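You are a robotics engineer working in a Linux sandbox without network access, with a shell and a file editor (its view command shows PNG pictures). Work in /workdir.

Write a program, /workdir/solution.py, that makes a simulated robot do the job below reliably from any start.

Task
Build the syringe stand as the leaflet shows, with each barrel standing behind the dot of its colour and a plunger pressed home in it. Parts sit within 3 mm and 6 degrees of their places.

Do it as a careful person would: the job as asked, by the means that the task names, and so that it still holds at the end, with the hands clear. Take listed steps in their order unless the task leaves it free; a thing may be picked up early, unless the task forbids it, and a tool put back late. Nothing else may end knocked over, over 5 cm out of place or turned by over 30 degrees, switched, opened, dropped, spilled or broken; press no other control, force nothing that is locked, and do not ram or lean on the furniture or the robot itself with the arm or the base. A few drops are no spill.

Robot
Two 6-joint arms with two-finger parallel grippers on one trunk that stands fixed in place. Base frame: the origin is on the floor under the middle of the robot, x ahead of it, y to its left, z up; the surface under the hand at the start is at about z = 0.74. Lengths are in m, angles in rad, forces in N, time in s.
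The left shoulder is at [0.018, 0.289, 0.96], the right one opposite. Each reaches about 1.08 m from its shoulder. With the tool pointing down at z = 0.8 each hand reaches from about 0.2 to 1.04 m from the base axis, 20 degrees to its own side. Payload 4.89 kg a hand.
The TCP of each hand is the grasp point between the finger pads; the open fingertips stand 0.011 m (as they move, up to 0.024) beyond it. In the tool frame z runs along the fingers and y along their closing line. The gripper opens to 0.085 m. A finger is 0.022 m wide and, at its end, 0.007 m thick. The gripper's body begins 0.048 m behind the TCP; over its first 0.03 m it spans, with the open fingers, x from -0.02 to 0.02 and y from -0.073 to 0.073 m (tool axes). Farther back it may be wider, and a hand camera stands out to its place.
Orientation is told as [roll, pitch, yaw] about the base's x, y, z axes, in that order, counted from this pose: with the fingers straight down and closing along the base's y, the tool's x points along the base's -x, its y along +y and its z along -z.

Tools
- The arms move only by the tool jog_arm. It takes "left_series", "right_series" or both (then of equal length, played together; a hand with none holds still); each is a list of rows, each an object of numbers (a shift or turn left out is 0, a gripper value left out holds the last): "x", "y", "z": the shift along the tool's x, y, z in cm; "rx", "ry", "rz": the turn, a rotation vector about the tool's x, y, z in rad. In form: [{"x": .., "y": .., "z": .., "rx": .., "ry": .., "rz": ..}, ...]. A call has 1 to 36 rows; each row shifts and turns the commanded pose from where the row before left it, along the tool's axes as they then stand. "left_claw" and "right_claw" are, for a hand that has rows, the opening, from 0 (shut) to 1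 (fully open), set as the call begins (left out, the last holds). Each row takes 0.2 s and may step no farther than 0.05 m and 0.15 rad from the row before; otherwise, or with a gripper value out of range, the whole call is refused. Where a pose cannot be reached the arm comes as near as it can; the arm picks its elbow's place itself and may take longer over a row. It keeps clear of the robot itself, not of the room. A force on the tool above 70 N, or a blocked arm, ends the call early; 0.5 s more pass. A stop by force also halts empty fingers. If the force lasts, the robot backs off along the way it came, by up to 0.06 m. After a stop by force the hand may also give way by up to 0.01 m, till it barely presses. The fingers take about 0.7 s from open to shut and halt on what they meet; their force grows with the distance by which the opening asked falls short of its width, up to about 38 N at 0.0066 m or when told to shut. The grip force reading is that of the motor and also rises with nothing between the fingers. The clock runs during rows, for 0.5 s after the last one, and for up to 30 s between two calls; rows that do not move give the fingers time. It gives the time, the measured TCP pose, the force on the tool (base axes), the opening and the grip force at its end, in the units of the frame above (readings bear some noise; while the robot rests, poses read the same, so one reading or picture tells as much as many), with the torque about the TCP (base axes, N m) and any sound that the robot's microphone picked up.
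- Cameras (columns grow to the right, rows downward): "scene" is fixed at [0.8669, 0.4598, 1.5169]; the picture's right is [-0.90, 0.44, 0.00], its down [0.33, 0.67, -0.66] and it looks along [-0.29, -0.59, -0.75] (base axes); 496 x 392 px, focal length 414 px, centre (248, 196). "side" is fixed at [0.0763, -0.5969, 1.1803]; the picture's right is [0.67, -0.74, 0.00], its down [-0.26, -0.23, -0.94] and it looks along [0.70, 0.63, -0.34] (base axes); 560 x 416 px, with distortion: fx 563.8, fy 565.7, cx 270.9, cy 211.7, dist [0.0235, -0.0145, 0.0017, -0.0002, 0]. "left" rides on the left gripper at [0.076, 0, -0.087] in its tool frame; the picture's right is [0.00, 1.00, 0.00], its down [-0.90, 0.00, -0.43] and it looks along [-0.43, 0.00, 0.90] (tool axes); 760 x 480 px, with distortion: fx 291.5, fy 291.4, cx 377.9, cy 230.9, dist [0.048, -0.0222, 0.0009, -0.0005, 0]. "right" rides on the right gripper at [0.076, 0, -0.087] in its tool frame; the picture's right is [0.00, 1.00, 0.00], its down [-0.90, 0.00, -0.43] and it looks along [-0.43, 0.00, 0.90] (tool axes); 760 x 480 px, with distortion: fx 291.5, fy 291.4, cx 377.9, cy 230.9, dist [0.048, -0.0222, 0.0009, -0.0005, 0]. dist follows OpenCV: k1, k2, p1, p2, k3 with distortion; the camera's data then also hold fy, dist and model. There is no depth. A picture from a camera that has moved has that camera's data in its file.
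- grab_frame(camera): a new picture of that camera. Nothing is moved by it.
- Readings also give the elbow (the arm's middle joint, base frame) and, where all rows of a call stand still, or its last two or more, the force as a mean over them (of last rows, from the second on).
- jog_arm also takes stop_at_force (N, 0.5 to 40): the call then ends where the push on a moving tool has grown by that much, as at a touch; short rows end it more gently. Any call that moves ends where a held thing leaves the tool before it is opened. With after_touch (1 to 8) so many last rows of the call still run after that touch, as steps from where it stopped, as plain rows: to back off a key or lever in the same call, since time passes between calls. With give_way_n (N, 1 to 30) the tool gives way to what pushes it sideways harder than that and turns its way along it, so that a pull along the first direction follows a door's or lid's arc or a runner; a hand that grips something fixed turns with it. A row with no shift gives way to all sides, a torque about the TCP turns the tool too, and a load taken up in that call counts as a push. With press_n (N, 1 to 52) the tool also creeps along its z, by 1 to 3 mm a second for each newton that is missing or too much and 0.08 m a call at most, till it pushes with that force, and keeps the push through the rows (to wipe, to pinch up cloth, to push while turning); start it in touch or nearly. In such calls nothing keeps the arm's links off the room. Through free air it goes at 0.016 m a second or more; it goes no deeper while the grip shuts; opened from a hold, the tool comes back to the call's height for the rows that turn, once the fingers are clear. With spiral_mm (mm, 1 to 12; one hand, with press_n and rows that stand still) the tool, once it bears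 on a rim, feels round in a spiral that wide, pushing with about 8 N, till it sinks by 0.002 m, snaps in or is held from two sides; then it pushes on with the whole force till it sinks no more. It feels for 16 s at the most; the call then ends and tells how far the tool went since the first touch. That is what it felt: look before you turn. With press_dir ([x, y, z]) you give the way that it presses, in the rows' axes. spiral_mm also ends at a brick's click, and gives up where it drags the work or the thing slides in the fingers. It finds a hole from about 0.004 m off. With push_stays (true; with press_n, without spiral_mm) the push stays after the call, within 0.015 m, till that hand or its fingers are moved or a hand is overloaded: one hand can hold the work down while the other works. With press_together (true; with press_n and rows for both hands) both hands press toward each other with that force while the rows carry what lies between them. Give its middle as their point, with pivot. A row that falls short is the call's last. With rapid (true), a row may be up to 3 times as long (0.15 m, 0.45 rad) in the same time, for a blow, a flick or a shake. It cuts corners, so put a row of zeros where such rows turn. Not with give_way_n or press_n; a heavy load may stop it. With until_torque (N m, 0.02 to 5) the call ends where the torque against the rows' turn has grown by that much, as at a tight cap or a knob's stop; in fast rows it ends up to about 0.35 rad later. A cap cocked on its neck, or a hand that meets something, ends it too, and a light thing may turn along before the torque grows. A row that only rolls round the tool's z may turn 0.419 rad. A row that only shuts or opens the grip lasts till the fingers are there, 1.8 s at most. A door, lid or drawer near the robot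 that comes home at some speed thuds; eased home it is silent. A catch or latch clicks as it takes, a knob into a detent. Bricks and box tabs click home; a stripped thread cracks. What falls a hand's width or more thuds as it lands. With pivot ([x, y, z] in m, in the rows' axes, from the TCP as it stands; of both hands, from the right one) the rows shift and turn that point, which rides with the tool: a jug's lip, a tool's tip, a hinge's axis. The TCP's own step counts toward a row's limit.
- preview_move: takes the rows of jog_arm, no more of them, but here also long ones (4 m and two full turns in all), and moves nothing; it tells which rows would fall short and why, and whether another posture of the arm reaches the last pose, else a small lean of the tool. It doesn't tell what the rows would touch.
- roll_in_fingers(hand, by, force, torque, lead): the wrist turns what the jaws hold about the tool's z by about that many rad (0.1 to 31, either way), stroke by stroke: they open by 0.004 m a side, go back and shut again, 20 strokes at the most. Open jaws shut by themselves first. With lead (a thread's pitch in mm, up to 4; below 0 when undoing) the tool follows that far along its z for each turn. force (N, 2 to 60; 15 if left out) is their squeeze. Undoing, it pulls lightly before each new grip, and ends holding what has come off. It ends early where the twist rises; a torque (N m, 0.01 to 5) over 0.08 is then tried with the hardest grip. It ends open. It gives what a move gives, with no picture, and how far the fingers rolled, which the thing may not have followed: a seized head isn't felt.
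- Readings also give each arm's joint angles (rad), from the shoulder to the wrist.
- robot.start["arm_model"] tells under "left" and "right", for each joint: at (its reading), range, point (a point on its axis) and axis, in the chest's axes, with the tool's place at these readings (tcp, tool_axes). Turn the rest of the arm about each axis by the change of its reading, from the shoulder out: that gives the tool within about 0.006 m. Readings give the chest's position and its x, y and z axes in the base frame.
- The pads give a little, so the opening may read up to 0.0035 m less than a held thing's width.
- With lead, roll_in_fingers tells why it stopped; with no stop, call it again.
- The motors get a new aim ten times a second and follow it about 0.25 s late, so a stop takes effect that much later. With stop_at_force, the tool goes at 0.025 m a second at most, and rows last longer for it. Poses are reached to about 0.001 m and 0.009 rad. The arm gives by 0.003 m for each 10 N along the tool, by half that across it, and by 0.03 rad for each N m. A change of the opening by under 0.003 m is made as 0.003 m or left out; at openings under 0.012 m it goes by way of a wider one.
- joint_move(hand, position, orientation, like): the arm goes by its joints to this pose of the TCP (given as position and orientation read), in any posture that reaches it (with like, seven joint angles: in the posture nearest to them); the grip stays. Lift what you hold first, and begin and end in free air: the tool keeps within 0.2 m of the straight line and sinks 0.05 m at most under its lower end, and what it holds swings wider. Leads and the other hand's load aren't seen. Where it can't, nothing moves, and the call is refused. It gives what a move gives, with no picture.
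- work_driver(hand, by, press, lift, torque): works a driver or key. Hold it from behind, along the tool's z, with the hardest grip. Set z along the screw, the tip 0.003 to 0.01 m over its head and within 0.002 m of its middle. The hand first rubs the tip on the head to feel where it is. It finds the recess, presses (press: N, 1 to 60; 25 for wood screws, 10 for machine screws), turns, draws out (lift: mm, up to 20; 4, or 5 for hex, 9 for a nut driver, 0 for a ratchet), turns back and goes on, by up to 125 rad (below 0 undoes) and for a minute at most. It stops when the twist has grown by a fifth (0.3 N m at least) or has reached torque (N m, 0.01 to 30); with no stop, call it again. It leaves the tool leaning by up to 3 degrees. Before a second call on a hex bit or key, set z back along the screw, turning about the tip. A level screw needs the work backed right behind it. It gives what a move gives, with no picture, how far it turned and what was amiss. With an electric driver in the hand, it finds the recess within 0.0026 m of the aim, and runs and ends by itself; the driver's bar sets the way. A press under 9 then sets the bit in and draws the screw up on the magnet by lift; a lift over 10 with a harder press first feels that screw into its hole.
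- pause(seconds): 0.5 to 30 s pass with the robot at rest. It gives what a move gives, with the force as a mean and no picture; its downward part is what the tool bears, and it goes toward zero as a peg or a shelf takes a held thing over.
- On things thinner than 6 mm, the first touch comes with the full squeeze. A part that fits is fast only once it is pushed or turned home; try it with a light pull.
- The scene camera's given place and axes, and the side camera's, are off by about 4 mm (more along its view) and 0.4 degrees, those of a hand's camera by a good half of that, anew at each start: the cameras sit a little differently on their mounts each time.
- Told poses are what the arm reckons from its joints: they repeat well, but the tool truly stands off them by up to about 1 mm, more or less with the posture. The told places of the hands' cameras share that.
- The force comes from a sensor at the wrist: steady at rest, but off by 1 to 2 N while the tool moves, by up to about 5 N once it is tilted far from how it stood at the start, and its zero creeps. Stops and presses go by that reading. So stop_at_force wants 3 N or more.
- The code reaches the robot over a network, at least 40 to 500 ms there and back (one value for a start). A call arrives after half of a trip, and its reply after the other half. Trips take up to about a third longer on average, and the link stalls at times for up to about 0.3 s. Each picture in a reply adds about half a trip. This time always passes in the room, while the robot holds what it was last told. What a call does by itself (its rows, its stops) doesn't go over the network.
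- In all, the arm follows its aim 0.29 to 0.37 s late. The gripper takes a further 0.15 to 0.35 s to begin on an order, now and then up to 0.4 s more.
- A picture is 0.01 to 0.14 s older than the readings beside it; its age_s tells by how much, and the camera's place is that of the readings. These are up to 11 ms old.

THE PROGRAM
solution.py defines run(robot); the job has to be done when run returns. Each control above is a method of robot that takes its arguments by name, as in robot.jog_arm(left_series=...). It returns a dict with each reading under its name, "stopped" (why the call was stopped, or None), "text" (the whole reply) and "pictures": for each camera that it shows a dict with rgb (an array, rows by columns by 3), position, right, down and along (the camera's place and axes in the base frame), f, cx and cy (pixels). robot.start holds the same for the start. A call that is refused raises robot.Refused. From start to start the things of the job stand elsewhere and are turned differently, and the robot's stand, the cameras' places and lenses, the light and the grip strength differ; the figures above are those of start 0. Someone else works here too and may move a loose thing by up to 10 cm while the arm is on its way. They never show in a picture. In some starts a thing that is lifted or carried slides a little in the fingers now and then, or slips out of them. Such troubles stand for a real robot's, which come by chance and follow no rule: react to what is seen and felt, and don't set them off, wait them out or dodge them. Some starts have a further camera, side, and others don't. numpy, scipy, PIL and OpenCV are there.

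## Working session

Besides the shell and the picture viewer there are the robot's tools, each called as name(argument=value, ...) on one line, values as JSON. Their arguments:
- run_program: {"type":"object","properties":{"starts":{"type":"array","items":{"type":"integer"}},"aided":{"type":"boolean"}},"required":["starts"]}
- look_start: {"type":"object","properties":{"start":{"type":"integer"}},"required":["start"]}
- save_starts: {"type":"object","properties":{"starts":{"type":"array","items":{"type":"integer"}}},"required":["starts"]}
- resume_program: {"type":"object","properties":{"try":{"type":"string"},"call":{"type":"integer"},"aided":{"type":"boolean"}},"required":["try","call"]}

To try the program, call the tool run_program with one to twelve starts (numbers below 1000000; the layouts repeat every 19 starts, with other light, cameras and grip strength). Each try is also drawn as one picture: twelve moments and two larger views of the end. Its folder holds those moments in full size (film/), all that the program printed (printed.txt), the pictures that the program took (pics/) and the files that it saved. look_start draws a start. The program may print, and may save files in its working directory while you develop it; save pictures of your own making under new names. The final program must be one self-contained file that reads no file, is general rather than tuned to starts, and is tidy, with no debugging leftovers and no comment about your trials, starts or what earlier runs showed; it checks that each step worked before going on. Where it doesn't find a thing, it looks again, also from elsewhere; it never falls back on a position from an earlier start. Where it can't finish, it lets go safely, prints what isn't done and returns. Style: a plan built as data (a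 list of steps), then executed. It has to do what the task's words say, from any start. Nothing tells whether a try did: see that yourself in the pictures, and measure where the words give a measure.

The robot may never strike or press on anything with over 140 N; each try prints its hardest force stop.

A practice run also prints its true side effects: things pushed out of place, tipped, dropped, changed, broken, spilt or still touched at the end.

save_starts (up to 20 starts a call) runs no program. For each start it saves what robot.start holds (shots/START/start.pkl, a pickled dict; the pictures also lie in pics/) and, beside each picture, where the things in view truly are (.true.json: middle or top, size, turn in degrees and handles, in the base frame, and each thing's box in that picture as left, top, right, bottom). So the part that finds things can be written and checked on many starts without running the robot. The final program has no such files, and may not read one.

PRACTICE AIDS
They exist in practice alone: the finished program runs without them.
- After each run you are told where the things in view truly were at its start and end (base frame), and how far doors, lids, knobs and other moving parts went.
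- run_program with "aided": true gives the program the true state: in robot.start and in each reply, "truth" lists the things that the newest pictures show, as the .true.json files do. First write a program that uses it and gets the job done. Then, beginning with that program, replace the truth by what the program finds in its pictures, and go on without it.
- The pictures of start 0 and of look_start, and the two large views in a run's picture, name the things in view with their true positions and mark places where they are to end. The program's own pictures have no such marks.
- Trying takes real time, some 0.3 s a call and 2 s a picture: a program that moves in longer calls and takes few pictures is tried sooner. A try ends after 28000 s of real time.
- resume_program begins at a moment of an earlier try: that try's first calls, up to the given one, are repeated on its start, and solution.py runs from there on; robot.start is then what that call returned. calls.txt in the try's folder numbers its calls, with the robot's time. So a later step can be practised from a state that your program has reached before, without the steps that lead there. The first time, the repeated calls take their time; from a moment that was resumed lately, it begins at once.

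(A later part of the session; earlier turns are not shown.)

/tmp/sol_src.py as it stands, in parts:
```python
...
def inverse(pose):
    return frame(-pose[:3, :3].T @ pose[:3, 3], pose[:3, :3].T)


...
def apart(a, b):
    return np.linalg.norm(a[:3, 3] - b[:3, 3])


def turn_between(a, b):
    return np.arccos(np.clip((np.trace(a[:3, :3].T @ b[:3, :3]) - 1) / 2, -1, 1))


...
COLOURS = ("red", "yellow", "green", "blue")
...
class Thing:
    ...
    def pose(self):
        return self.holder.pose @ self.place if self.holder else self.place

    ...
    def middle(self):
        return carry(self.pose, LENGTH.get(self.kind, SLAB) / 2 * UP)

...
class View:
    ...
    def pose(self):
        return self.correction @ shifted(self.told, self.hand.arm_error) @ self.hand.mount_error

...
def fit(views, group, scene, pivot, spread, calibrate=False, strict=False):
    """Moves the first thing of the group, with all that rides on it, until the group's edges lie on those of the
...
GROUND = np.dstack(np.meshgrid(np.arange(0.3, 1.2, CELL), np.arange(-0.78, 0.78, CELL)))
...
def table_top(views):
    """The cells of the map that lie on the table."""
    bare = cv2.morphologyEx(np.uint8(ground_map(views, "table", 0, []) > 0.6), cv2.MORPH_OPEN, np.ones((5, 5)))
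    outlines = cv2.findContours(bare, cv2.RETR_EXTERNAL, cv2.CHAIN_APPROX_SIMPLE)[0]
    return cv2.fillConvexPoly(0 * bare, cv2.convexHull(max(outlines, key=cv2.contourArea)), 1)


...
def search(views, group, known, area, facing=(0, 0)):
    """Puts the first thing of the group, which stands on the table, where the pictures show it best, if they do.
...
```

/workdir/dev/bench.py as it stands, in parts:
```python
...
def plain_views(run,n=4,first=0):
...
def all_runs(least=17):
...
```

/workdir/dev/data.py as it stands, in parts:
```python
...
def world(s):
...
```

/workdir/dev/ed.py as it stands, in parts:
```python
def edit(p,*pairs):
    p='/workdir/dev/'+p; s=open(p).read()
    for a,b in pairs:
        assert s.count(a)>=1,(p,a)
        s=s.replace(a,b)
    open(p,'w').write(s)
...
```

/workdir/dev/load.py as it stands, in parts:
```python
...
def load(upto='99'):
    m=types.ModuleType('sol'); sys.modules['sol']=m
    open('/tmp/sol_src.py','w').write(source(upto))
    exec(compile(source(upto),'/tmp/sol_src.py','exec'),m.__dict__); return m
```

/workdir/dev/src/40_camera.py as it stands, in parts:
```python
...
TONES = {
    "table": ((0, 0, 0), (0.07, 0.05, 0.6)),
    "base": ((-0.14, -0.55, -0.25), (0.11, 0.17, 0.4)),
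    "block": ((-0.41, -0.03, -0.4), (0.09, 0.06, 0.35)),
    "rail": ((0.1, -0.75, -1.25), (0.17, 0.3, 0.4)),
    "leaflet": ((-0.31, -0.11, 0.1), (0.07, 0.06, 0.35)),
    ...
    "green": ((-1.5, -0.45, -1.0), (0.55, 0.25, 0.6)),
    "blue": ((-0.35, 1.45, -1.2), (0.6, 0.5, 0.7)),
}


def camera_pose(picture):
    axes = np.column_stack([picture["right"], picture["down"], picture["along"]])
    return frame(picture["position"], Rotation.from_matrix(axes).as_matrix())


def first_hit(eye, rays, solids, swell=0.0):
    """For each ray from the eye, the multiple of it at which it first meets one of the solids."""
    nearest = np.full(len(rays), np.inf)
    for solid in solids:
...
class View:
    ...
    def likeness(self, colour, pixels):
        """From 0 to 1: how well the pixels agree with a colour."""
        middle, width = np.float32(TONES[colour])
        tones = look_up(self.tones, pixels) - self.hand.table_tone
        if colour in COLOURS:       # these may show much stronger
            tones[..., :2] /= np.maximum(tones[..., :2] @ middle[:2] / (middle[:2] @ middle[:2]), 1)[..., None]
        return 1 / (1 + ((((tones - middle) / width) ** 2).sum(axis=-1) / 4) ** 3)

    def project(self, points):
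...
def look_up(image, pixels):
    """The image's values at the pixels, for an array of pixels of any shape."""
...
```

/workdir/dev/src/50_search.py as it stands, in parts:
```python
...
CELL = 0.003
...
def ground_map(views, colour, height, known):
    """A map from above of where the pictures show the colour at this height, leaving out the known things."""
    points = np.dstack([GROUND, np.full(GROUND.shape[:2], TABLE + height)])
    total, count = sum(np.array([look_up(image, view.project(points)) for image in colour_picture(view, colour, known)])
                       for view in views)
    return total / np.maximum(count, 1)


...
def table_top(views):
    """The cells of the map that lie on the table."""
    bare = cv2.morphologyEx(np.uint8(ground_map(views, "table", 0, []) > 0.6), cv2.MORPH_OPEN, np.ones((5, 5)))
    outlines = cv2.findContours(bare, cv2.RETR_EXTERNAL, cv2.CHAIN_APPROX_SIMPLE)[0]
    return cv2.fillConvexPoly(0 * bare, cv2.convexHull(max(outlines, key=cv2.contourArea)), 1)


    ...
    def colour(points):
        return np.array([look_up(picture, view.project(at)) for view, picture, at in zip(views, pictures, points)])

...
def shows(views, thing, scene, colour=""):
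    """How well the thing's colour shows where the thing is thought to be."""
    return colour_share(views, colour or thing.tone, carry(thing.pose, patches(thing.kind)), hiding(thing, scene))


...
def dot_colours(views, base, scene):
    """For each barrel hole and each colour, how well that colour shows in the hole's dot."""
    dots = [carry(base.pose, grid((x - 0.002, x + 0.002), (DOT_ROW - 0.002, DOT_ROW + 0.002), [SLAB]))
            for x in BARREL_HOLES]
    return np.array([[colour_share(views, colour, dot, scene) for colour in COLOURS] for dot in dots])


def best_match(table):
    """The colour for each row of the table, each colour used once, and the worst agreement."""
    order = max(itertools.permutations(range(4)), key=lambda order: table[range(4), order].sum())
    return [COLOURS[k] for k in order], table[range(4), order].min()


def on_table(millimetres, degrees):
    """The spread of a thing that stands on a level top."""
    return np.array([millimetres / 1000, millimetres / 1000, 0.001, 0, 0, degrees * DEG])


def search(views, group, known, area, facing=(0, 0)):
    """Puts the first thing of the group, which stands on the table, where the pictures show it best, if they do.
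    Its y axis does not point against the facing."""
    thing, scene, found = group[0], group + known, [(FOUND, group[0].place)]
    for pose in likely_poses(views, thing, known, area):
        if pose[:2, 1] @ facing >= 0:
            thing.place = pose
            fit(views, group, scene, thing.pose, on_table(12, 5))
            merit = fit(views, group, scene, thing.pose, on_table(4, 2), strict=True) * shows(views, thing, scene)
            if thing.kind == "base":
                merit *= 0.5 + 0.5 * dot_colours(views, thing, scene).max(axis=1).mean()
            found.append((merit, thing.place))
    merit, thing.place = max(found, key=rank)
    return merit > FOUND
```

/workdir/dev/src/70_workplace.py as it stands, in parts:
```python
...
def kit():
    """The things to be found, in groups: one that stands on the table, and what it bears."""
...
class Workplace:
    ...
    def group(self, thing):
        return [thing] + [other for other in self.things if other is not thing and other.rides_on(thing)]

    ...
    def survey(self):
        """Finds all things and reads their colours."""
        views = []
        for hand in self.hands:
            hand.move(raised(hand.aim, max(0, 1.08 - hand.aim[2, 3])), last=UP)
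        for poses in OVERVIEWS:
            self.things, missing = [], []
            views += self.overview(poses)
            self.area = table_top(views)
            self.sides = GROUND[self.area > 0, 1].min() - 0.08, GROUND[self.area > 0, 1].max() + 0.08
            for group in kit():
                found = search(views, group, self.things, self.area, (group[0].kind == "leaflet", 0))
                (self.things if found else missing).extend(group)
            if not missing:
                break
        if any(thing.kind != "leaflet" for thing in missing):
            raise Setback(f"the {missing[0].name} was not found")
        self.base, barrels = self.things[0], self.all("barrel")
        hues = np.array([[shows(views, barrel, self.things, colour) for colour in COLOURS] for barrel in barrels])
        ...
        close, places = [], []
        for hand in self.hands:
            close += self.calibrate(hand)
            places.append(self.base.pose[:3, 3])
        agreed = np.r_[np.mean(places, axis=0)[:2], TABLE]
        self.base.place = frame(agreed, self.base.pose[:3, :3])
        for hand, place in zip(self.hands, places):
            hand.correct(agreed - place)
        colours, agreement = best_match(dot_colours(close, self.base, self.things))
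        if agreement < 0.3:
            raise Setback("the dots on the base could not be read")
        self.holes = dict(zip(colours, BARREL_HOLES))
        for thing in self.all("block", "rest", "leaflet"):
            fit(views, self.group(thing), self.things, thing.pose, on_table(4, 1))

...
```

View /workdir/view/a.png

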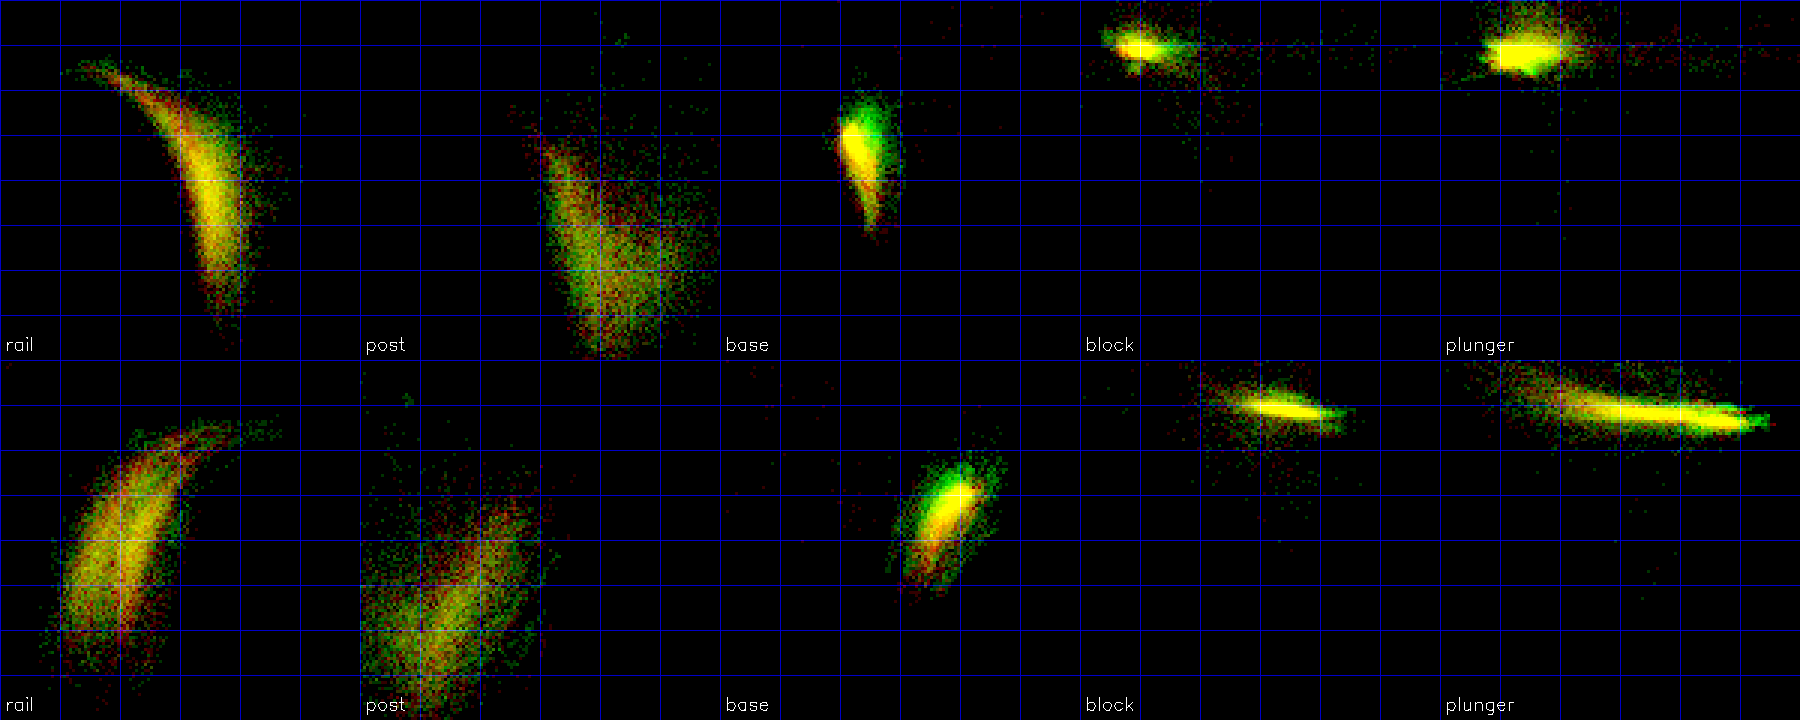

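```bash
cd /workdir/dev; cat > t_survey.py <<'EOF'
# t_survey.py k n [runs]: search merits on recorded overviews
import os; os.environ['UPTO']='99'; os.environ['OMP_NUM_THREADS']=os.environ['OPENBLAS_NUM_THREADS']='1'
from bench import *
import sol
cv2.setNumThreads(1)
R=sys.argv[3:] or all_runs(); EXT=pickle.load(open('/tmp/ext.pkl','rb'))
Q=[]; _fit=sol.fit; _shows=sol.shows
def fit2(*a,**k):
    q=_fit(*a,**k)
    if k.get('strict'): Q.append([q,0,a[1][0].pose.copy()])
    return q
def shows2(*a,**k):
    q=_shows(*a,**k); Q[-1][1]=q; return q
sol.fit,sol.shows=fit2,shows2
for r in R[int(sys.argv[1])::int(sys.argv[2])]:
    s=int(r.split('start')[1]); V=plain_views(r); area=table_top(V); W=world(s); known=[]; out=[]
    a=GROUND[area>0]; x0,y1=EXT[s%19]
    for g in kit():
        Q.clear(); ok=search(V,g,known,area,(g[0].kind=='leaflet',0)); T=[t for t in W if t.kind==g[0].kind]
        d=lambda p:min([apart(p,t.pose) for t in T]+[9])
        good=max([(q*c,c) for q,c,p in Q if d(p)<.012 or not T],default=(0,0)); bad=max([q*c for q,c,p in Q if d(p)>=.012 and T],default=0)
        out.append('%s %.2f(c%.2f)/%.2f%s'%(g[0].kind[:2],*good,bad,'' if ok and(d(g[0].pose)<.012 or not T) else ' FAIL'))
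        if ok: known+=g
    print('%-14s'%r,'x0 %+.2f y %+.2f %+.2f |'%(a[:,0].min()-x0,a[:,1].min()-y1+1.3,a[:,1].max()-y1),*out,flush=True)
EOF
(python t_survey.py 0 2 > /tmp/before0.txt & python t_survey.py 1 2 > /tmp/before1.txt; wait) ; cat /tmp/before?.txt
```

```text
019_start0     x0 -0.00 y +0.01 +0.00 | ba 0.63(c0.96)/0.19 bl 0.67(c0.96)/0.00 bl 0.38(c0.89)/0.00 re 0.40(c0.72)/0.13 le 0.45(c0.95)/0.00
024_start12    x0 -0.01 y -0.00 +0.01 | ba 0.74(c0.87)/0.22 bl 0.71(c0.90)/0.10 bl 0.65(c0.85)/0.21 re 0.60(c0.82)/0.22 le 0.70(c0.99)/0.00
019_start3     x0 -0.00 y -0.02 +0.00 | ba 0.52(c0.96)/0.17 bl 0.64(c0.92)/0.21 bl 0.61(c0.84)/0.00 re 0.54(c0.94)/0.20 le 0.49(c0.98)/0.00
025_start5     x0 -0.00 y -0.00 -0.00 | ba 0.70(c0.97)/0.24 bl 0.52(c0.72)/0.12 bl 0.49(c0.74)/0.19 re 0.51(c0.91)/0.25 le 0.31(c0.74)/0.00
025_start10    x0 -0.00 y -0.01 +0.01 | ba 0.62(c0.96)/0.25 bl 0.74(c0.91)/0.26 bl 0.63(c0.86)/0.26 re 0.52(c0.91)/0.24 le 0.58(c0.93)/0.00
027_start7     x0 +0.00 y -0.00 -0.00 | ba 0.66(c0.94)/0.18 bl 0.62(c0.90)/0.17 bl 0.54(c0.94)/0.17 re 0.52(c0.84)/0.18 le 0.47(c0.97)/0.00
024_start9     x0 -0.00 y -0.01 +0.00 | ba 0.40(c0.69)/0.17 bl 0.58(c0.79)/0.00 bl 0.57(c0.85)/0.18 re 0.35(c0.76)/0.15 le 0.53(c0.95)/0.00
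021_start14    x0 -0.01 y -0.01 +0.00 | ba 0.85(c0.95)/0.19 bl 0.81(c0.95)/0.11 bl 0.54(c0.91)/0.13 re 0.62(c0.94)/0.22 le 0.37(c0.99)/0.29
022_start16    x0 +0.00 y -0.00 +0.01 | ba 0.76(c0.95)/0.18 bl 0.71(c0.88)/0.17 bl 0.70(c0.92)/0.23 re 0.49(c0.80)/0.20 le 0.40(c0.97)/0.35
027_start18    x0 -0.00 y +0.00 +0.00 | ba 0.91(c0.97)/0.19 bl 0.73(c0.93)/0.16 bl 0.63(c0.77)/0.18 re 0.58(c0.81)/0.18 le 0.34(c0.84)/0.14
028_start21    x0 -0.00 y +0.01 +0.00 | ba 0.70(c0.88)/0.20 bl 0.80(c0.94)/0.11 bl 0.67(c0.94)/0.11 re 0.56(c0.82)/0.24 le 0.46(c0.93)/0.00
028_start28    x0 -0.01 y +0.01 +0.00 | ba 0.42(c0.71)/0.23 bl 0.66(c0.84)/0.17 bl 0.49(c0.79)/0.06 re 0.45(c0.77)/0.13 le 0.45(c0.97)/0.00
028_start35    x0 -0.00 y -0.02 +0.00 | ba 0.53(c0.94)/0.13 bl 0.65(c0.95)/0.14 bl 0.47(c0.77)/0.14 re 0.41(c0.72)/0.19 le 0.41(c0.92)/0.32
029_start202   x0 -0.01 y -0.00 +0.00 | ba 0.54(c0.96)/0.18 bl 0.66(c0.82)/0.13 bl 0.53(c0.79)/0.15 re 0.43(c0.72)/0.23 le 0.51(c0.96)/0.00
029_start404   x0 -0.00 y +0.00 +0.00 | ba 0.88(c0.96)/0.25 bl 0.81(c0.91)/0.02 bl 0.61(c0.88)/0.02 re 0.76(c0.88)/0.23 le 0.36(c0.95)/0.00
036_start606   x0 -0.00 y +0.61 +0.01 | ba 0.00(c0.00)/0.10 FAIL bl 0.53(c0.72)/0.18 bl 0.00(c0.00)/0.05 FAIL re 0.51(c0.71)/0.19 le 0.00(c0.00)/0.20 FAIL
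036_start1022  x0 +0.00 y -0.01 -0.00 | ba 0.93(c0.98)/0.23 bl 0.85(c0.96)/0.21 bl 0.79(c0.91)/0.20 re 0.66(c0.93)/0.27 le 0.43(c0.99)/0.30
036_start1045  x0 -0.01 y -0.00 -0.00 | ba 0.75(c0.95)/0.25 bl 0.75(c0.94)/0.17 bl 0.62(c0.96)/0.21 re 0.40(c0.68)/0.13 le 0.53(c0.98)/0.00
036_start1064  x0 -0.01 y +0.00 +0.00 | ba 0.49(c0.98)/0.19 bl 0.59(c0.97)/0.00 bl 0.59(c0.92)/0.22 re 0.39(c0.72)/0.14 le 0.53(c0.95)/0.00
036_start1083  x0 -0.00 y -0.01 +0.00 | ba 0.68(c0.93)/0.18 bl 0.75(c0.89)/0.15 bl 0.71(c0.93)/0.13 re 0.56(c0.68)/0.14 le 0.43(c0.93)/0.00
036_start1092  x0 -0.01 y +0.00 -0.00 | ba 0.68(c0.80)/0.22 bl 0.74(c0.86)/0.22 bl 0.57(c0.87)/0.22 re 0.68(c0.91)/0.22 le 0.32(c0.66)/0.00
025_start1     x0 -0.01 y -0.00 +0.00 | ba 0.48(c0.95)/0.16 bl 0.71(c0.88)/0.15 bl 0.50(c0.89)/0.15 re 0.48(c0.78)/0.16 le 0.00(c0.00)/0.43 FAIL
024_start2     x0 -0.01 y -0.01 +0.00 | ba 0.60(c0.97)/0.14 bl 0.66(c0.95)/0.10 bl 0.53(c0.86)/0.19 re 0.48(c0.86)/0.20 le 0.45(c0.96)/0.00
024_start4     x0 -0.00 y -0.01 +0.00 | ba 0.71(c0.95)/0.22 bl 0.80(c0.94)/0.00 bl 0.68(c0.87)/0.11 re 0.55(c0.91)/0.17 le 0.61(c0.97)/0.00
019_start6     x0 +0.00 y +0.00 +0.00 | ba 0.62(c0.97)/0.17 bl 0.64(c0.93)/0.12 bl 0.63(c0.95)/0.20 re 0.47(c0.78)/0.17 le 0.47(c0.96)/0.21
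021_start11    x0 -0.00 y -0.00 +0.00 | ba 0.66(c0.97)/0.23 bl 0.80(c0.94)/0.17 bl 0.61(c0.84)/0.21 re 0.52(c0.94)/0.26 le 0.54(c0.93)/0.00
021_start8     x0 +0.00 y -0.00 +0.00 | ba 0.68(c0.99)/0.20 bl 0.63(c0.91)/0.00 bl 0.61(c0.92)/0.21 re 0.56(c0.94)/0.20 le 0.44(c0.98)/0.00
021_start13    x0 -0.00 y +0.00 -0.00 | ba 0.58(c0.97)/0.20 bl 0.57(c0.87)/0.15 bl 0.49(c0.85)/0.18 re 0.56(c0.95)/0.19 le 0.52(c0.93)/0.00
023_start15    x0 -0.00 y -0.00 -0.00 | ba 0.51(c0.89)/0.14 bl 0.49(c0.90)/0.16 bl 0.44(c0.86)/0.17 re 0.45(c0.70)/0.11 le 0.31(c0.97)/0.25
027_start17    x0 -0.00 y -0.00 -0.00 | ba 0.83(c0.95)/0.21 bl 0.81(c0.93)/0.00 bl 0.80(c0.94)/0.25 re 0.61(c0.69)/0.17 le 0.63(c0.95)/0.30
028_start20    x0 -0.01 y -0.00 -0.00 | ba 0.70(c0.97)/0.25 bl 0.76(c0.88)/0.18 bl 0.66(c0.90)/0.19 re 0.50(c0.84)/0.15 le 0.56(c0.96)/0.17
028_start26    x0 -0.00 y -0.01 +0.01 | ba 0.70(c0.98)/0.15 bl 0.64(c0.92)/0.11 bl 0.59(c0.93)/0.14 re 0.51(c0.90)/0.24 le 0.52(c0.98)/0.00
028_start31    x0 -0.01 y -0.01 +0.00 | ba 0.56(c0.90)/0.22 bl 0.56(c0.78)/0.15 bl 0.54(c0.78)/0.15 re 0.52(c0.88)/0.20 le 0.63(c0.96)/0.00
029_start101   x0 +0.00 y +0.01 +0.01 | ba 0.48(c0.87)/0.16 bl 0.55(c0.83)/0.00 bl 0.46(c0.87)/0.17 re 0.28(c0.66)/0.13 le 0.40(c0.92)/0.22
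029_start303   x0 -0.01 y +0.00 -0.00 | ba 0.46(c0.91)/0.10 bl 0.44(c0.87)/0.10 bl 0.42(c0.87)/0.10 re 0.31(c0.61)/0.14 le 0.47(c0.97)/0.28
029_start505   x0 -0.00 y -0.03 +0.00 | ba 0.86(c0.97)/0.19 bl 0.74(c0.92)/0.17 bl 0.70(c0.91)/0.26 re 0.43(c0.84)/0.19 le 0.58(c0.98)/0.00
036_start1001  x0 -0.00 y -0.01 -0.00 | ba 0.69(c0.97)/0.25 bl 0.79(c0.89)/0.25 bl 0.61(c0.86)/0.27 re 0.77(c0.98)/0.24 le 0.49(c0.93)/0.00
036_start1035  x0 -0.01 y -0.01 -0.00 | ba 0.34(c0.71)/0.17 FAIL bl 0.59(c0.91)/0.00 bl 0.56(c0.76)/0.14 re 0.44(c0.85)/0.17 le 0.53(c0.93)/0.00
036_start1058  x0 -0.01 y -0.01 +0.00 | ba 0.68(c0.97)/0.23 bl 0.77(c0.91)/0.27 bl 0.64(c0.86)/0.27 re 0.55(c0.94)/0.26 le 0.48(c0.92)/0.00
036_start1069  x0 +0.00 y +0.00 +0.01 | ba 0.67(c0.97)/0.20 bl 0.69(c0.82)/0.00 bl 0.60(c0.90)/0.23 re 0.52(c0.95)/0.23 le 0.35(c0.91)/0.00
036_start1088  x0 -0.00 y -0.01 +0.00 | ba 0.77(c0.97)/0.25 bl 0.80(c0.92)/0.16 bl 0.62(c0.89)/0.19 re 0.63(c0.95)/0.23 le 0.37(c0.81)/0.00
036_start1095  x0 -0.00 y -0.00 +0.00 | ba 0.51(c0.94)/0.18 bl 0.63(c0.81)/0.19 bl 0.50(c0.77)/0.20 re 0.45(c0.71)/0.24 le 0.51(c0.98)/0.00
```

```bash
cd /workdir/dev; python - <<'EOF'
from ed import edit, span
edit('src/40_camera.py',
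('''    "table": ((0, 0, 0), (0.07, 0.05, 0.6)),
''','''    "table": ((0, 0, 0), (0.05, 0.06, 0.2)),
'''),
('''    "blue": ((-0.35, 1.45, -1.2), (0.6, 0.5, 0.7)),
}
''','''    "blue": ((-0.35, 1.45, -1.2), (0.6, 0.5, 0.7)),
}
# How some of them show besides: in full light, in deep shade, or where a lamp glares on them.
OTHER_TONES = {
    "table": (((-0.02, -0.03, 0.4), (0.05, 0.07, 0.2)), ((0.12, 0.06, -0.35), (0.05, 0.06, 0.15)),
              ((0.27, 0.12, -0.6), (0.06, 0.06, 0.15))),
    "base": (((-0.12, -0.33, 0.0), (0.07, 0.07, 0.2)),),
    "block": (((-0.41, -0.07, -0.05), (0.06, 0.05, 0.15)),),
    "rail": (((0.02, -0.38, -0.75), (0.08, 0.08, 0.2)), ((-0.15, -0.2, -0.42), (0.07, 0.04, 0.16))),
    "post": (((0.42, -1.0, -1.7), (0.12, 0.25, 0.3)),),
}
'''),
('''        middle, width = np.float32(TONES[colour])
        tones = look_up(self.tones, pixels) - self.hand.table_tone
        if colour in COLOURS:       # these may show much stronger
            tones[..., :2] /= np.maximum(tones[..., :2] @ middle[:2] / (middle[:2] @ middle[:2]), 1)[..., None]
        return 1 / (1 + ((((tones - middle) / width) ** 2).sum(axis=-1) / 4) ** 3)
''','''        looks = np.float32([TONES[colour], *OTHER_TONES.get(colour, ())])
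        tones, hue = look_up(self.tones, pixels) - self.hand.table_tone, looks[0, 0, :2]
        if colour in COLOURS:       # these may show much stronger
            tones[..., :2] /= np.maximum(tones[..., :2] @ hue / (hue @ hue), 1)[..., None]
        distance = np.min([(((tones - middle) / width) ** 2).sum(axis=-1) for middle, width in looks], axis=0)
        return 1 / (1 + (distance / 4) ** 3)
'''))
edit('src/50_search.py',
('''    """The cells of the map that lie on the table."""
    bare = cv2.morphologyEx(np.uint8(ground_map(views, "table", 0, []) > 0.6), cv2.MORPH_OPEN, np.ones((5, 5)))
    outlines = cv2.findContours(bare, cv2.RETR_EXTERNAL, cv2.CHAIN_APPROX_SIMPLE)[0]
    return cv2.fillConvexPoly(0 * bare, cv2.convexHull(max(outlines, key=cv2.contourArea)), 1)
''','''    """The cells of the map that lie on the table: all between the large patches that show its colour."""
    bare = np.uint8(cv2.blur(ground_map(views, "table", 0, []), (3, 3)) > 0.6)
    bare = cv2.morphologyEx(bare, cv2.MORPH_OPEN, np.ones((9, 9)))
    outlines = cv2.findContours(bare, cv2.RETR_EXTERNAL, cv2.CHAIN_APPROX_SIMPLE)[0]
    large = [corners for corners in outlines if cv2.contourArea(corners) * CELL ** 2 > 0.02]
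    return cv2.fillConvexPoly(0 * bare, cv2.convexHull(np.vstack(large)), 1)
'''),
('''def search(views, group, known, area, facing=(0, 0)):''','''def agreement(views, group, scene):
    """How well a thing's edges show in the better half of the pictures. Each is fitted by itself, since cameras whose
    seats are not yet known disagree a little."""
    thing, place, shares = group[0], group[0].place, []
    for view in views:
        shares.append(fit([view], group, scene, thing.pose, on_table(2, 0.5), strict=True))
        thing.place = place
    return np.mean(sorted(shares)[len(shares) // 2:])


def search(views, group, known, area, facing=(0, 0)):'''),
('''            merit = fit(views, group, scene, thing.pose, on_table(4, 2), strict=True) * shows(views, thing, scene)
''','''            fit(views, group, scene, thing.pose, on_table(4, 2))
            merit = agreement(views, group, scene) * shows(views, thing, scene)
'''))
edit('src/70_workplace.py',
('''            self.sides = GROUND[self.area > 0, 1].min() - 0.08, GROUND[self.area > 0, 1].max() + 0.08
''','''            spanned = GROUND[self.area > 0, 1]
            self.sides = spanned.min(initial=-0.54) - 0.08, spanned.max(initial=0.54) + 0.08
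'''),
('''        colours, agreement = best_match(dot_colours(close, self.base, self.things))
        if agreement < 0.3:''','''        colours, worst = best_match(dot_colours(close, self.base, self.things))
        if worst < 0.3:'''))
edit('t_survey.py',
('''_fit=sol.fit;''','''_fit=sol.agreement;'''),
('''    if k.get('strict'): Q.append''','''    Q.append'''),
('sol.fit,sol.shows=','sol.agreement,sol.shows='),
('''        if ok: known+=g''','''        if g[0].kind=='base': out.append('dots %.2f flip %d'%(dot_colours(V,g[0],g).max(axis=1).mean(),turn_between(g[0].pose,T[0].pose)>1))
        if g[0].kind=='leaflet' and T: out.append(str(np.round((inverse(T[0].pose)@g[0].pose)[:2,3]*1e3)))
        if ok: known+=g'''))
EOF
(python t_survey.py 0 2 > /tmp/after0.txt & python t_survey.py 1 2 > /tmp/after1.txt; wait) ; cat /tmp/after?.txt
```

```text
Still running in the background as job /tmp/bash_jobs.1000/7a41edde46f7 (pid 10043).
```

```bash
cat /tmp/after?.txt | cut -c5-; cat /tmp/bash_jobs.1000/7a41edde46f7/stderr
```

```text
start0     x0 -0.00 y +0.01 +0.00 | ba 0.90(c0.96)/0.23 dots 0.65 flip 0 bl 0.85(c0.96)/0.13 bl 0.77(c0.90)/0.00 re 0.70(c0.77)/0.17 le 0.59(c0.95)/0.00
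start12    x0 -0.01 y +0.00 +0.00 | ba 0.87(c0.97)/0.25 dots 0.51 flip 0 bl 0.77(c0.90)/0.12 bl 0.75(c0.85)/0.25 re 0.73(c0.90)/0.29 le 0.64(c0.99)/0.00
start3     x0 +0.00 y +0.01 +0.00 | ba 0.90(c0.98)/0.22 dots 0.74 flip 0 bl 0.77(c0.84)/0.21 bl 0.76(c0.92)/0.22 re 0.75(c0.98)/0.22 le 0.54(c0.98)/0.00
start5     x0 -0.00 y +0.00 -0.00 | ba 0.77(c0.97)/0.25 dots 0.89 flip 0 bl 0.66(c0.75)/0.13 bl 0.61(c0.72)/0.19 re 0.74(c0.94)/0.26 le 0.43(c0.93)/0.00
start10    x0 -0.00 y -0.00 +0.00 | ba 0.89(c0.98)/0.30 dots 0.86 flip 0 bl 0.83(c0.91)/0.34 bl 0.81(c0.89)/0.34 re 0.73(c0.95)/0.28 le 0.59(c0.92)/0.00
start7     x0 +0.01 y +0.00 -0.00 | ba 0.83(c0.98)/0.20 dots 0.83 flip 0 bl 0.83(c0.94)/0.18 bl 0.81(c0.90)/0.28 re 0.86(c0.96)/0.25 le 0.59(c0.97)/0.00
start9     x0 -0.00 y -0.01 -0.00 | ba 0.71(c0.79)/0.23 dots 0.49 flip 0 bl 0.76(c0.85)/0.00 bl 0.71(c0.79)/0.22 re 0.59(c0.78)/0.21 le 0.60(c0.95)/0.00
start14    x0 +0.00 y -0.00 -0.01 | ba 0.90(c0.98)/0.23 dots 0.86 flip 0 bl 0.87(c0.95)/0.13 bl 0.76(c0.91)/0.18 re 0.82(c0.97)/0.23 le 0.43(c0.99)/0.35 [2. 5.]
start16    x0 +0.01 y +0.00 +0.01 | ba 0.88(c0.98)/0.24 dots 0.84 flip 0 bl 0.83(c0.92)/0.23 bl 0.82(c0.90)/0.26 re 0.75(c0.91)/0.34 le 0.46(c0.97)/0.41 [-3.  4.]
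start18    x0 +0.00 y +0.00 +0.00 | ba 0.90(c0.98)/0.21 dots 0.84 flip 0 bl 0.82(c0.93)/0.29 bl 0.77(c0.86)/0.29 re 0.72(c0.92)/0.24 le 0.36(c0.84)/0.28 [-3.  3.]
start21    x0 +0.00 y +0.01 -0.00 | ba 0.90(c0.96)/0.27 dots 0.86 flip 0 bl 0.88(c0.94)/0.14 bl 0.86(c0.94)/0.14 re 0.86(c0.95)/0.30 le 0.56(c0.93)/0.00
start28    x0 -0.00 y +0.01 -0.00 | ba 0.65(c0.76)/0.27 dots 0.42 flip 0 bl 0.76(c0.84)/0.20 bl 0.66(c0.79)/0.08 re 0.63(c0.81)/0.19 le 0.64(c0.97)/0.00
start35    x0 -0.00 y -0.01 -0.01 | ba 0.76(c0.96)/0.18 dots 0.55 flip 0 bl 0.89(c0.95)/0.20 bl 0.84(c0.91)/0.24 re 0.71(c0.83)/0.27 le 0.46(c0.92)/0.35 [-2. -1.]
start202   x0 -0.00 y +0.00 -0.00 | ba 0.89(c0.97)/0.21 dots 0.51 flip 0 bl 0.73(c0.79)/0.16 bl 0.78(c0.88)/0.19 re 0.56(c0.72)/0.31 le 0.66(c0.96)/0.00
start404   x0 +0.00 y +0.00 -0.01 | ba 0.88(c0.96)/0.27 dots 0.93 flip 0 bl 0.83(c0.92)/0.00 bl 0.80(c0.88)/0.02 re 0.83(c0.93)/0.27 le 0.51(c0.95)/0.00
start606   x0 +0.00 y +0.00 -0.00 | ba 0.85(c0.94)/0.21 dots 0.90 flip 0 bl 0.77(c0.85)/0.32 bl 0.65(c0.72)/0.16 re 0.65(c0.79)/0.23 le 0.47(c0.73)/0.32 [-0.  6.]
start1022  x0 +0.00 y -0.00 -0.01 | ba 0.90(c0.98)/0.24 dots 0.93 flip 0 bl 0.87(c0.96)/0.23 bl 0.82(c0.91)/0.24 re 0.87(c0.97)/0.29 le 0.49(c0.99)/0.36 [1. 4.]
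start1045  x0 -0.00 y +0.00 -0.01 | ba 0.87(c0.97)/0.27 dots 0.89 flip 0 bl 0.85(c0.96)/0.18 bl 0.80(c0.94)/0.14 re 0.68(c0.80)/0.25 le 0.61(c0.98)/0.00
start1064  x0 -0.01 y +0.00 +0.00 | ba 0.92(c0.97)/0.20 dots 0.70 flip 0 bl 0.85(c0.97)/0.00 bl 0.84(c0.92)/0.29 re 0.67(c0.77)/0.23 le 0.61(c0.95)/0.00
start1083  x0 -0.00 y +0.00 -0.00 | ba 0.83(c0.97)/0.24 dots 0.85 flip 0 bl 0.81(c0.93)/0.18 bl 0.78(c0.91)/0.23 re 0.74(c0.86)/0.27 le 0.54(c0.93)/0.00
start1092  x0 -0.01 y +0.00 -0.01 | ba 0.82(c0.91)/0.28 dots 0.67 flip 0 bl 0.79(c0.89)/0.23 bl 0.78(c0.88)/0.30 re 0.73(c0.92)/0.28 le 0.59(c0.86)/0.00
start1     x0 -0.00 y +0.00 -0.00 | ba 0.86(c0.96)/0.19 dots 0.57 flip 0 bl 0.80(c0.88)/0.17 bl 0.72(c0.89)/0.17 re 0.80(c0.92)/0.18 le 0.00(c0.00)/0.49 FAIL [10. 11.]
start2     x0 -0.00 y +0.00 -0.00 | ba 0.90(c0.98)/0.23 dots 0.73 flip 0 bl 0.89(c0.95)/0.13 bl 0.80(c0.86)/0.26 re 0.81(c0.91)/0.24 le 0.55(c0.96)/0.00
start4     x0 +0.00 y -0.00 +0.00 | ba 0.90(c0.98)/0.24 dots 0.79 flip 0 bl 0.86(c0.94)/0.00 bl 0.78(c0.87)/0.30 re 0.76(c0.97)/0.23 le 0.61(c0.97)/0.00
start6     x0 +0.00 y +0.01 -0.00 | ba 0.84(c0.99)/0.21 dots 0.82 flip 0 bl 0.84(c0.96)/0.17 bl 0.80(c0.93)/0.12 re 0.76(c0.89)/0.31 le 0.57(c0.96)/0.28 [1. 5.]
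start11    x0 -0.00 y -0.00 -0.00 | ba 0.86(c0.98)/0.26 dots 0.74 flip 0 bl 0.84(c0.94)/0.21 bl 0.73(c0.84)/0.23 re 0.78(c0.96)/0.31 le 0.58(c0.93)/0.00
start8     x0 +0.00 y +0.00 -0.00 | ba 0.84(c0.99)/0.24 dots 0.93 flip 0 bl 0.80(c0.92)/0.00 bl 0.78(c0.92)/0.22 re 0.73(c0.97)/0.29 le 0.62(c0.98)/0.00
start13    x0 -0.00 y +0.01 -0.00 | ba 0.80(c0.98)/0.22 dots 0.51 flip 0 bl 0.75(c0.87)/0.18 bl 0.67(c0.85)/0.21 re 0.70(c0.95)/0.22 le 0.58(c0.93)/0.00
start15    x0 -0.00 y +0.00 -0.00 | ba 0.82(c0.91)/0.14 dots 0.68 flip 0 bl 0.81(c0.90)/0.27 bl 0.80(c0.90)/0.27 re 0.64(c0.75)/0.14 le 0.37(c0.97)/0.35 [ 2. -0.]
start17    x0 -0.00 y +0.00 -0.00 | ba 0.90(c0.99)/0.23 dots 0.88 flip 0 bl 0.88(c0.94)/0.00 bl 0.83(c0.93)/0.14 re 0.77(c0.88)/0.23 le 0.62(c0.95)/0.37 [-1.  3.]
start20    x0 -0.00 y +0.00 -0.00 | ba 0.83(c0.99)/0.26 dots 0.78 flip 0 bl 0.80(c0.88)/0.18 bl 0.78(c0.90)/0.20 re 0.67(c0.83)/0.20 le 0.52(c0.96)/0.26 [-1.  4.]
start26    x0 -0.00 y -0.01 -0.00 | ba 0.79(c0.98)/0.22 dots 0.85 flip 0 bl 0.82(c0.92)/0.16 bl 0.81(c0.93)/0.16 re 0.77(c0.95)/0.30 le 0.61(c0.98)/0.00
start31    x0 -0.00 y -0.00 -0.00 | ba 0.84(c0.91)/0.23 dots 0.44 flip 0 bl 0.74(c0.78)/0.15 bl 0.70(c0.78)/0.25 re 0.77(c0.90)/0.30 le 0.66(c0.96)/0.00
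start101   x0 +0.00 y +0.01 +0.00 | ba 0.81(c0.90)/0.20 dots 0.80 flip 0 bl 0.74(c0.87)/0.00 bl 0.85(c0.95)/0.21 re 0.68(c0.78)/0.25 le 0.45(c0.92)/0.32 [-6.  1.]
start303   x0 -0.00 y +0.00 -0.01 | ba 0.82(c0.92)/0.11 dots 0.47 flip 0 bl 0.79(c0.87)/0.13 bl 0.71(c0.87)/0.15 re 0.61(c0.72)/0.18 le 0.54(c0.97)/0.32 [0. 7.]
start505   x0 -0.00 y +0.00 +0.00 | ba 0.90(c0.98)/0.22 dots 0.78 flip 0 bl 0.83(c0.92)/0.13 bl 0.80(c0.92)/0.20 re 0.76(c0.89)/0.25 le 0.60(c0.98)/0.00
start1001  x0 -0.00 y +0.00 -0.00 | ba 0.67(c0.97)/0.26 dots 0.74 flip 0 bl 0.79(c0.89)/0.26 bl 0.77(c0.86)/0.30 re 0.76(c0.98)/0.26 le 0.59(c0.93)/0.00
start1035  x0 -0.01 y -0.00 -0.00 | ba 0.68(c0.75)/0.23 dots 0.35 flip 0 bl 0.79(c0.94)/0.00 bl 0.67(c0.76)/0.15 re 0.62(c0.87)/0.24 le 0.59(c0.93)/0.00
start1058  x0 -0.00 y -0.00 -0.00 | ba 0.73(c0.97)/0.24 dots 0.80 flip 0 bl 0.79(c0.91)/0.30 bl 0.76(c0.86)/0.30 re 0.74(c0.94)/0.29 le 0.62(c0.92)/0.00
start1069  x0 +0.00 y -0.03 +0.00 | ba 0.84(c0.97)/0.26 dots 0.80 flip 0 bl 0.83(c0.90)/0.00 bl 0.71(c0.82)/0.23 re 0.80(c0.96)/0.25 le 0.43(c0.91)/0.00
start1088  x0 -0.00 y -0.00 +0.00 | ba 0.89(c0.98)/0.25 dots 0.93 flip 0 bl 0.83(c0.92)/0.20 bl 0.79(c0.89)/0.23 re 0.69(c0.97)/0.25 le 0.40(c0.95)/0.00
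start1095  x0 -0.00 y +0.00 -0.00 | ba 0.64(c0.95)/0.24 dots 0.46 flip 0 bl 0.71(c0.81)/0.22 bl 0.66(c0.77)/0.23 re 0.60(c0.72)/0.33 le 0.62(c0.98)/0.00
```

```bash
cd /workdir; ls dev dev/src; wc -l dev/src/*.py; grep -n 'FOUND' dev/src/*.py; cat dev/build.sh
```

```text
dev:
aided_job.py
bench.py
build.sh
data.py
drops.py
e1.py
e2.py
e3.py
e4.py
e5.py
e6.py
ecommon.py
ed.py
forcedrag.py
geo.py
hooks.py
lg.sh
lib0.py
load.py
lookonly.py
shots.py
show.py
src
src_028
src_pre
t_606.py
t_bore.py
t_cal.py
t_col.py
t_dim.py
t_hand.py
t_lay.py
t_light.py
t_load.py
t_loose.py
t_over.py
t_plan.py
t_res.py
t_search.py
t_seek.py
t_stand.py
t_survey.py
t_table.py
t_tones.py
t_track.py
t_x.py
truth.py
x1.py
x2.py
x3.py
xcommon.py

dev/src:
10_geometry.py
20_shapes.py
30_planning.py
40_camera.py
45_fit.py
50_search.py
60_hand.py
70_workplace.py
80_job.py
90_plan.py
   117 dev/src/10_geometry.py
   256 dev/src/20_shapes.py
   241 dev/src/30_planning.py
   121 dev/src/40_camera.py
   132 dev/src/45_fit.py
   272 dev/src/50_search.py
   130 dev/src/60_hand.py
   400 dev/src/70_workplace.py
   376 dev/src/80_job.py
    78 dev/src/90_plan.py
  2123 total
dev/src/50_search.py:3:FOUND = 0.25                        # the least merit of a thing that is truly there
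dev/src/50_search.py:259:    thing, scene, found = group[0], group + known, [(FOUND, group[0].place)]
dev/src/50_search.py:270:    return merit > FOUND
dev/src/70_workplace.py:288:            close = part.stand and shows(views, part, self.things) > FOUND and self.close_views(part.middle)
#!/bin/sh
# usage: build.sh [extra files]   (dev build with hooks);  build.sh final
cd /workdir
if [ "$1" = final ]; then cat dev/src/*.py > solution.py; else cat dev/src/*.py dev/hooks.py "$@" > solution.py; fi
python -m py_compile solution.py
```

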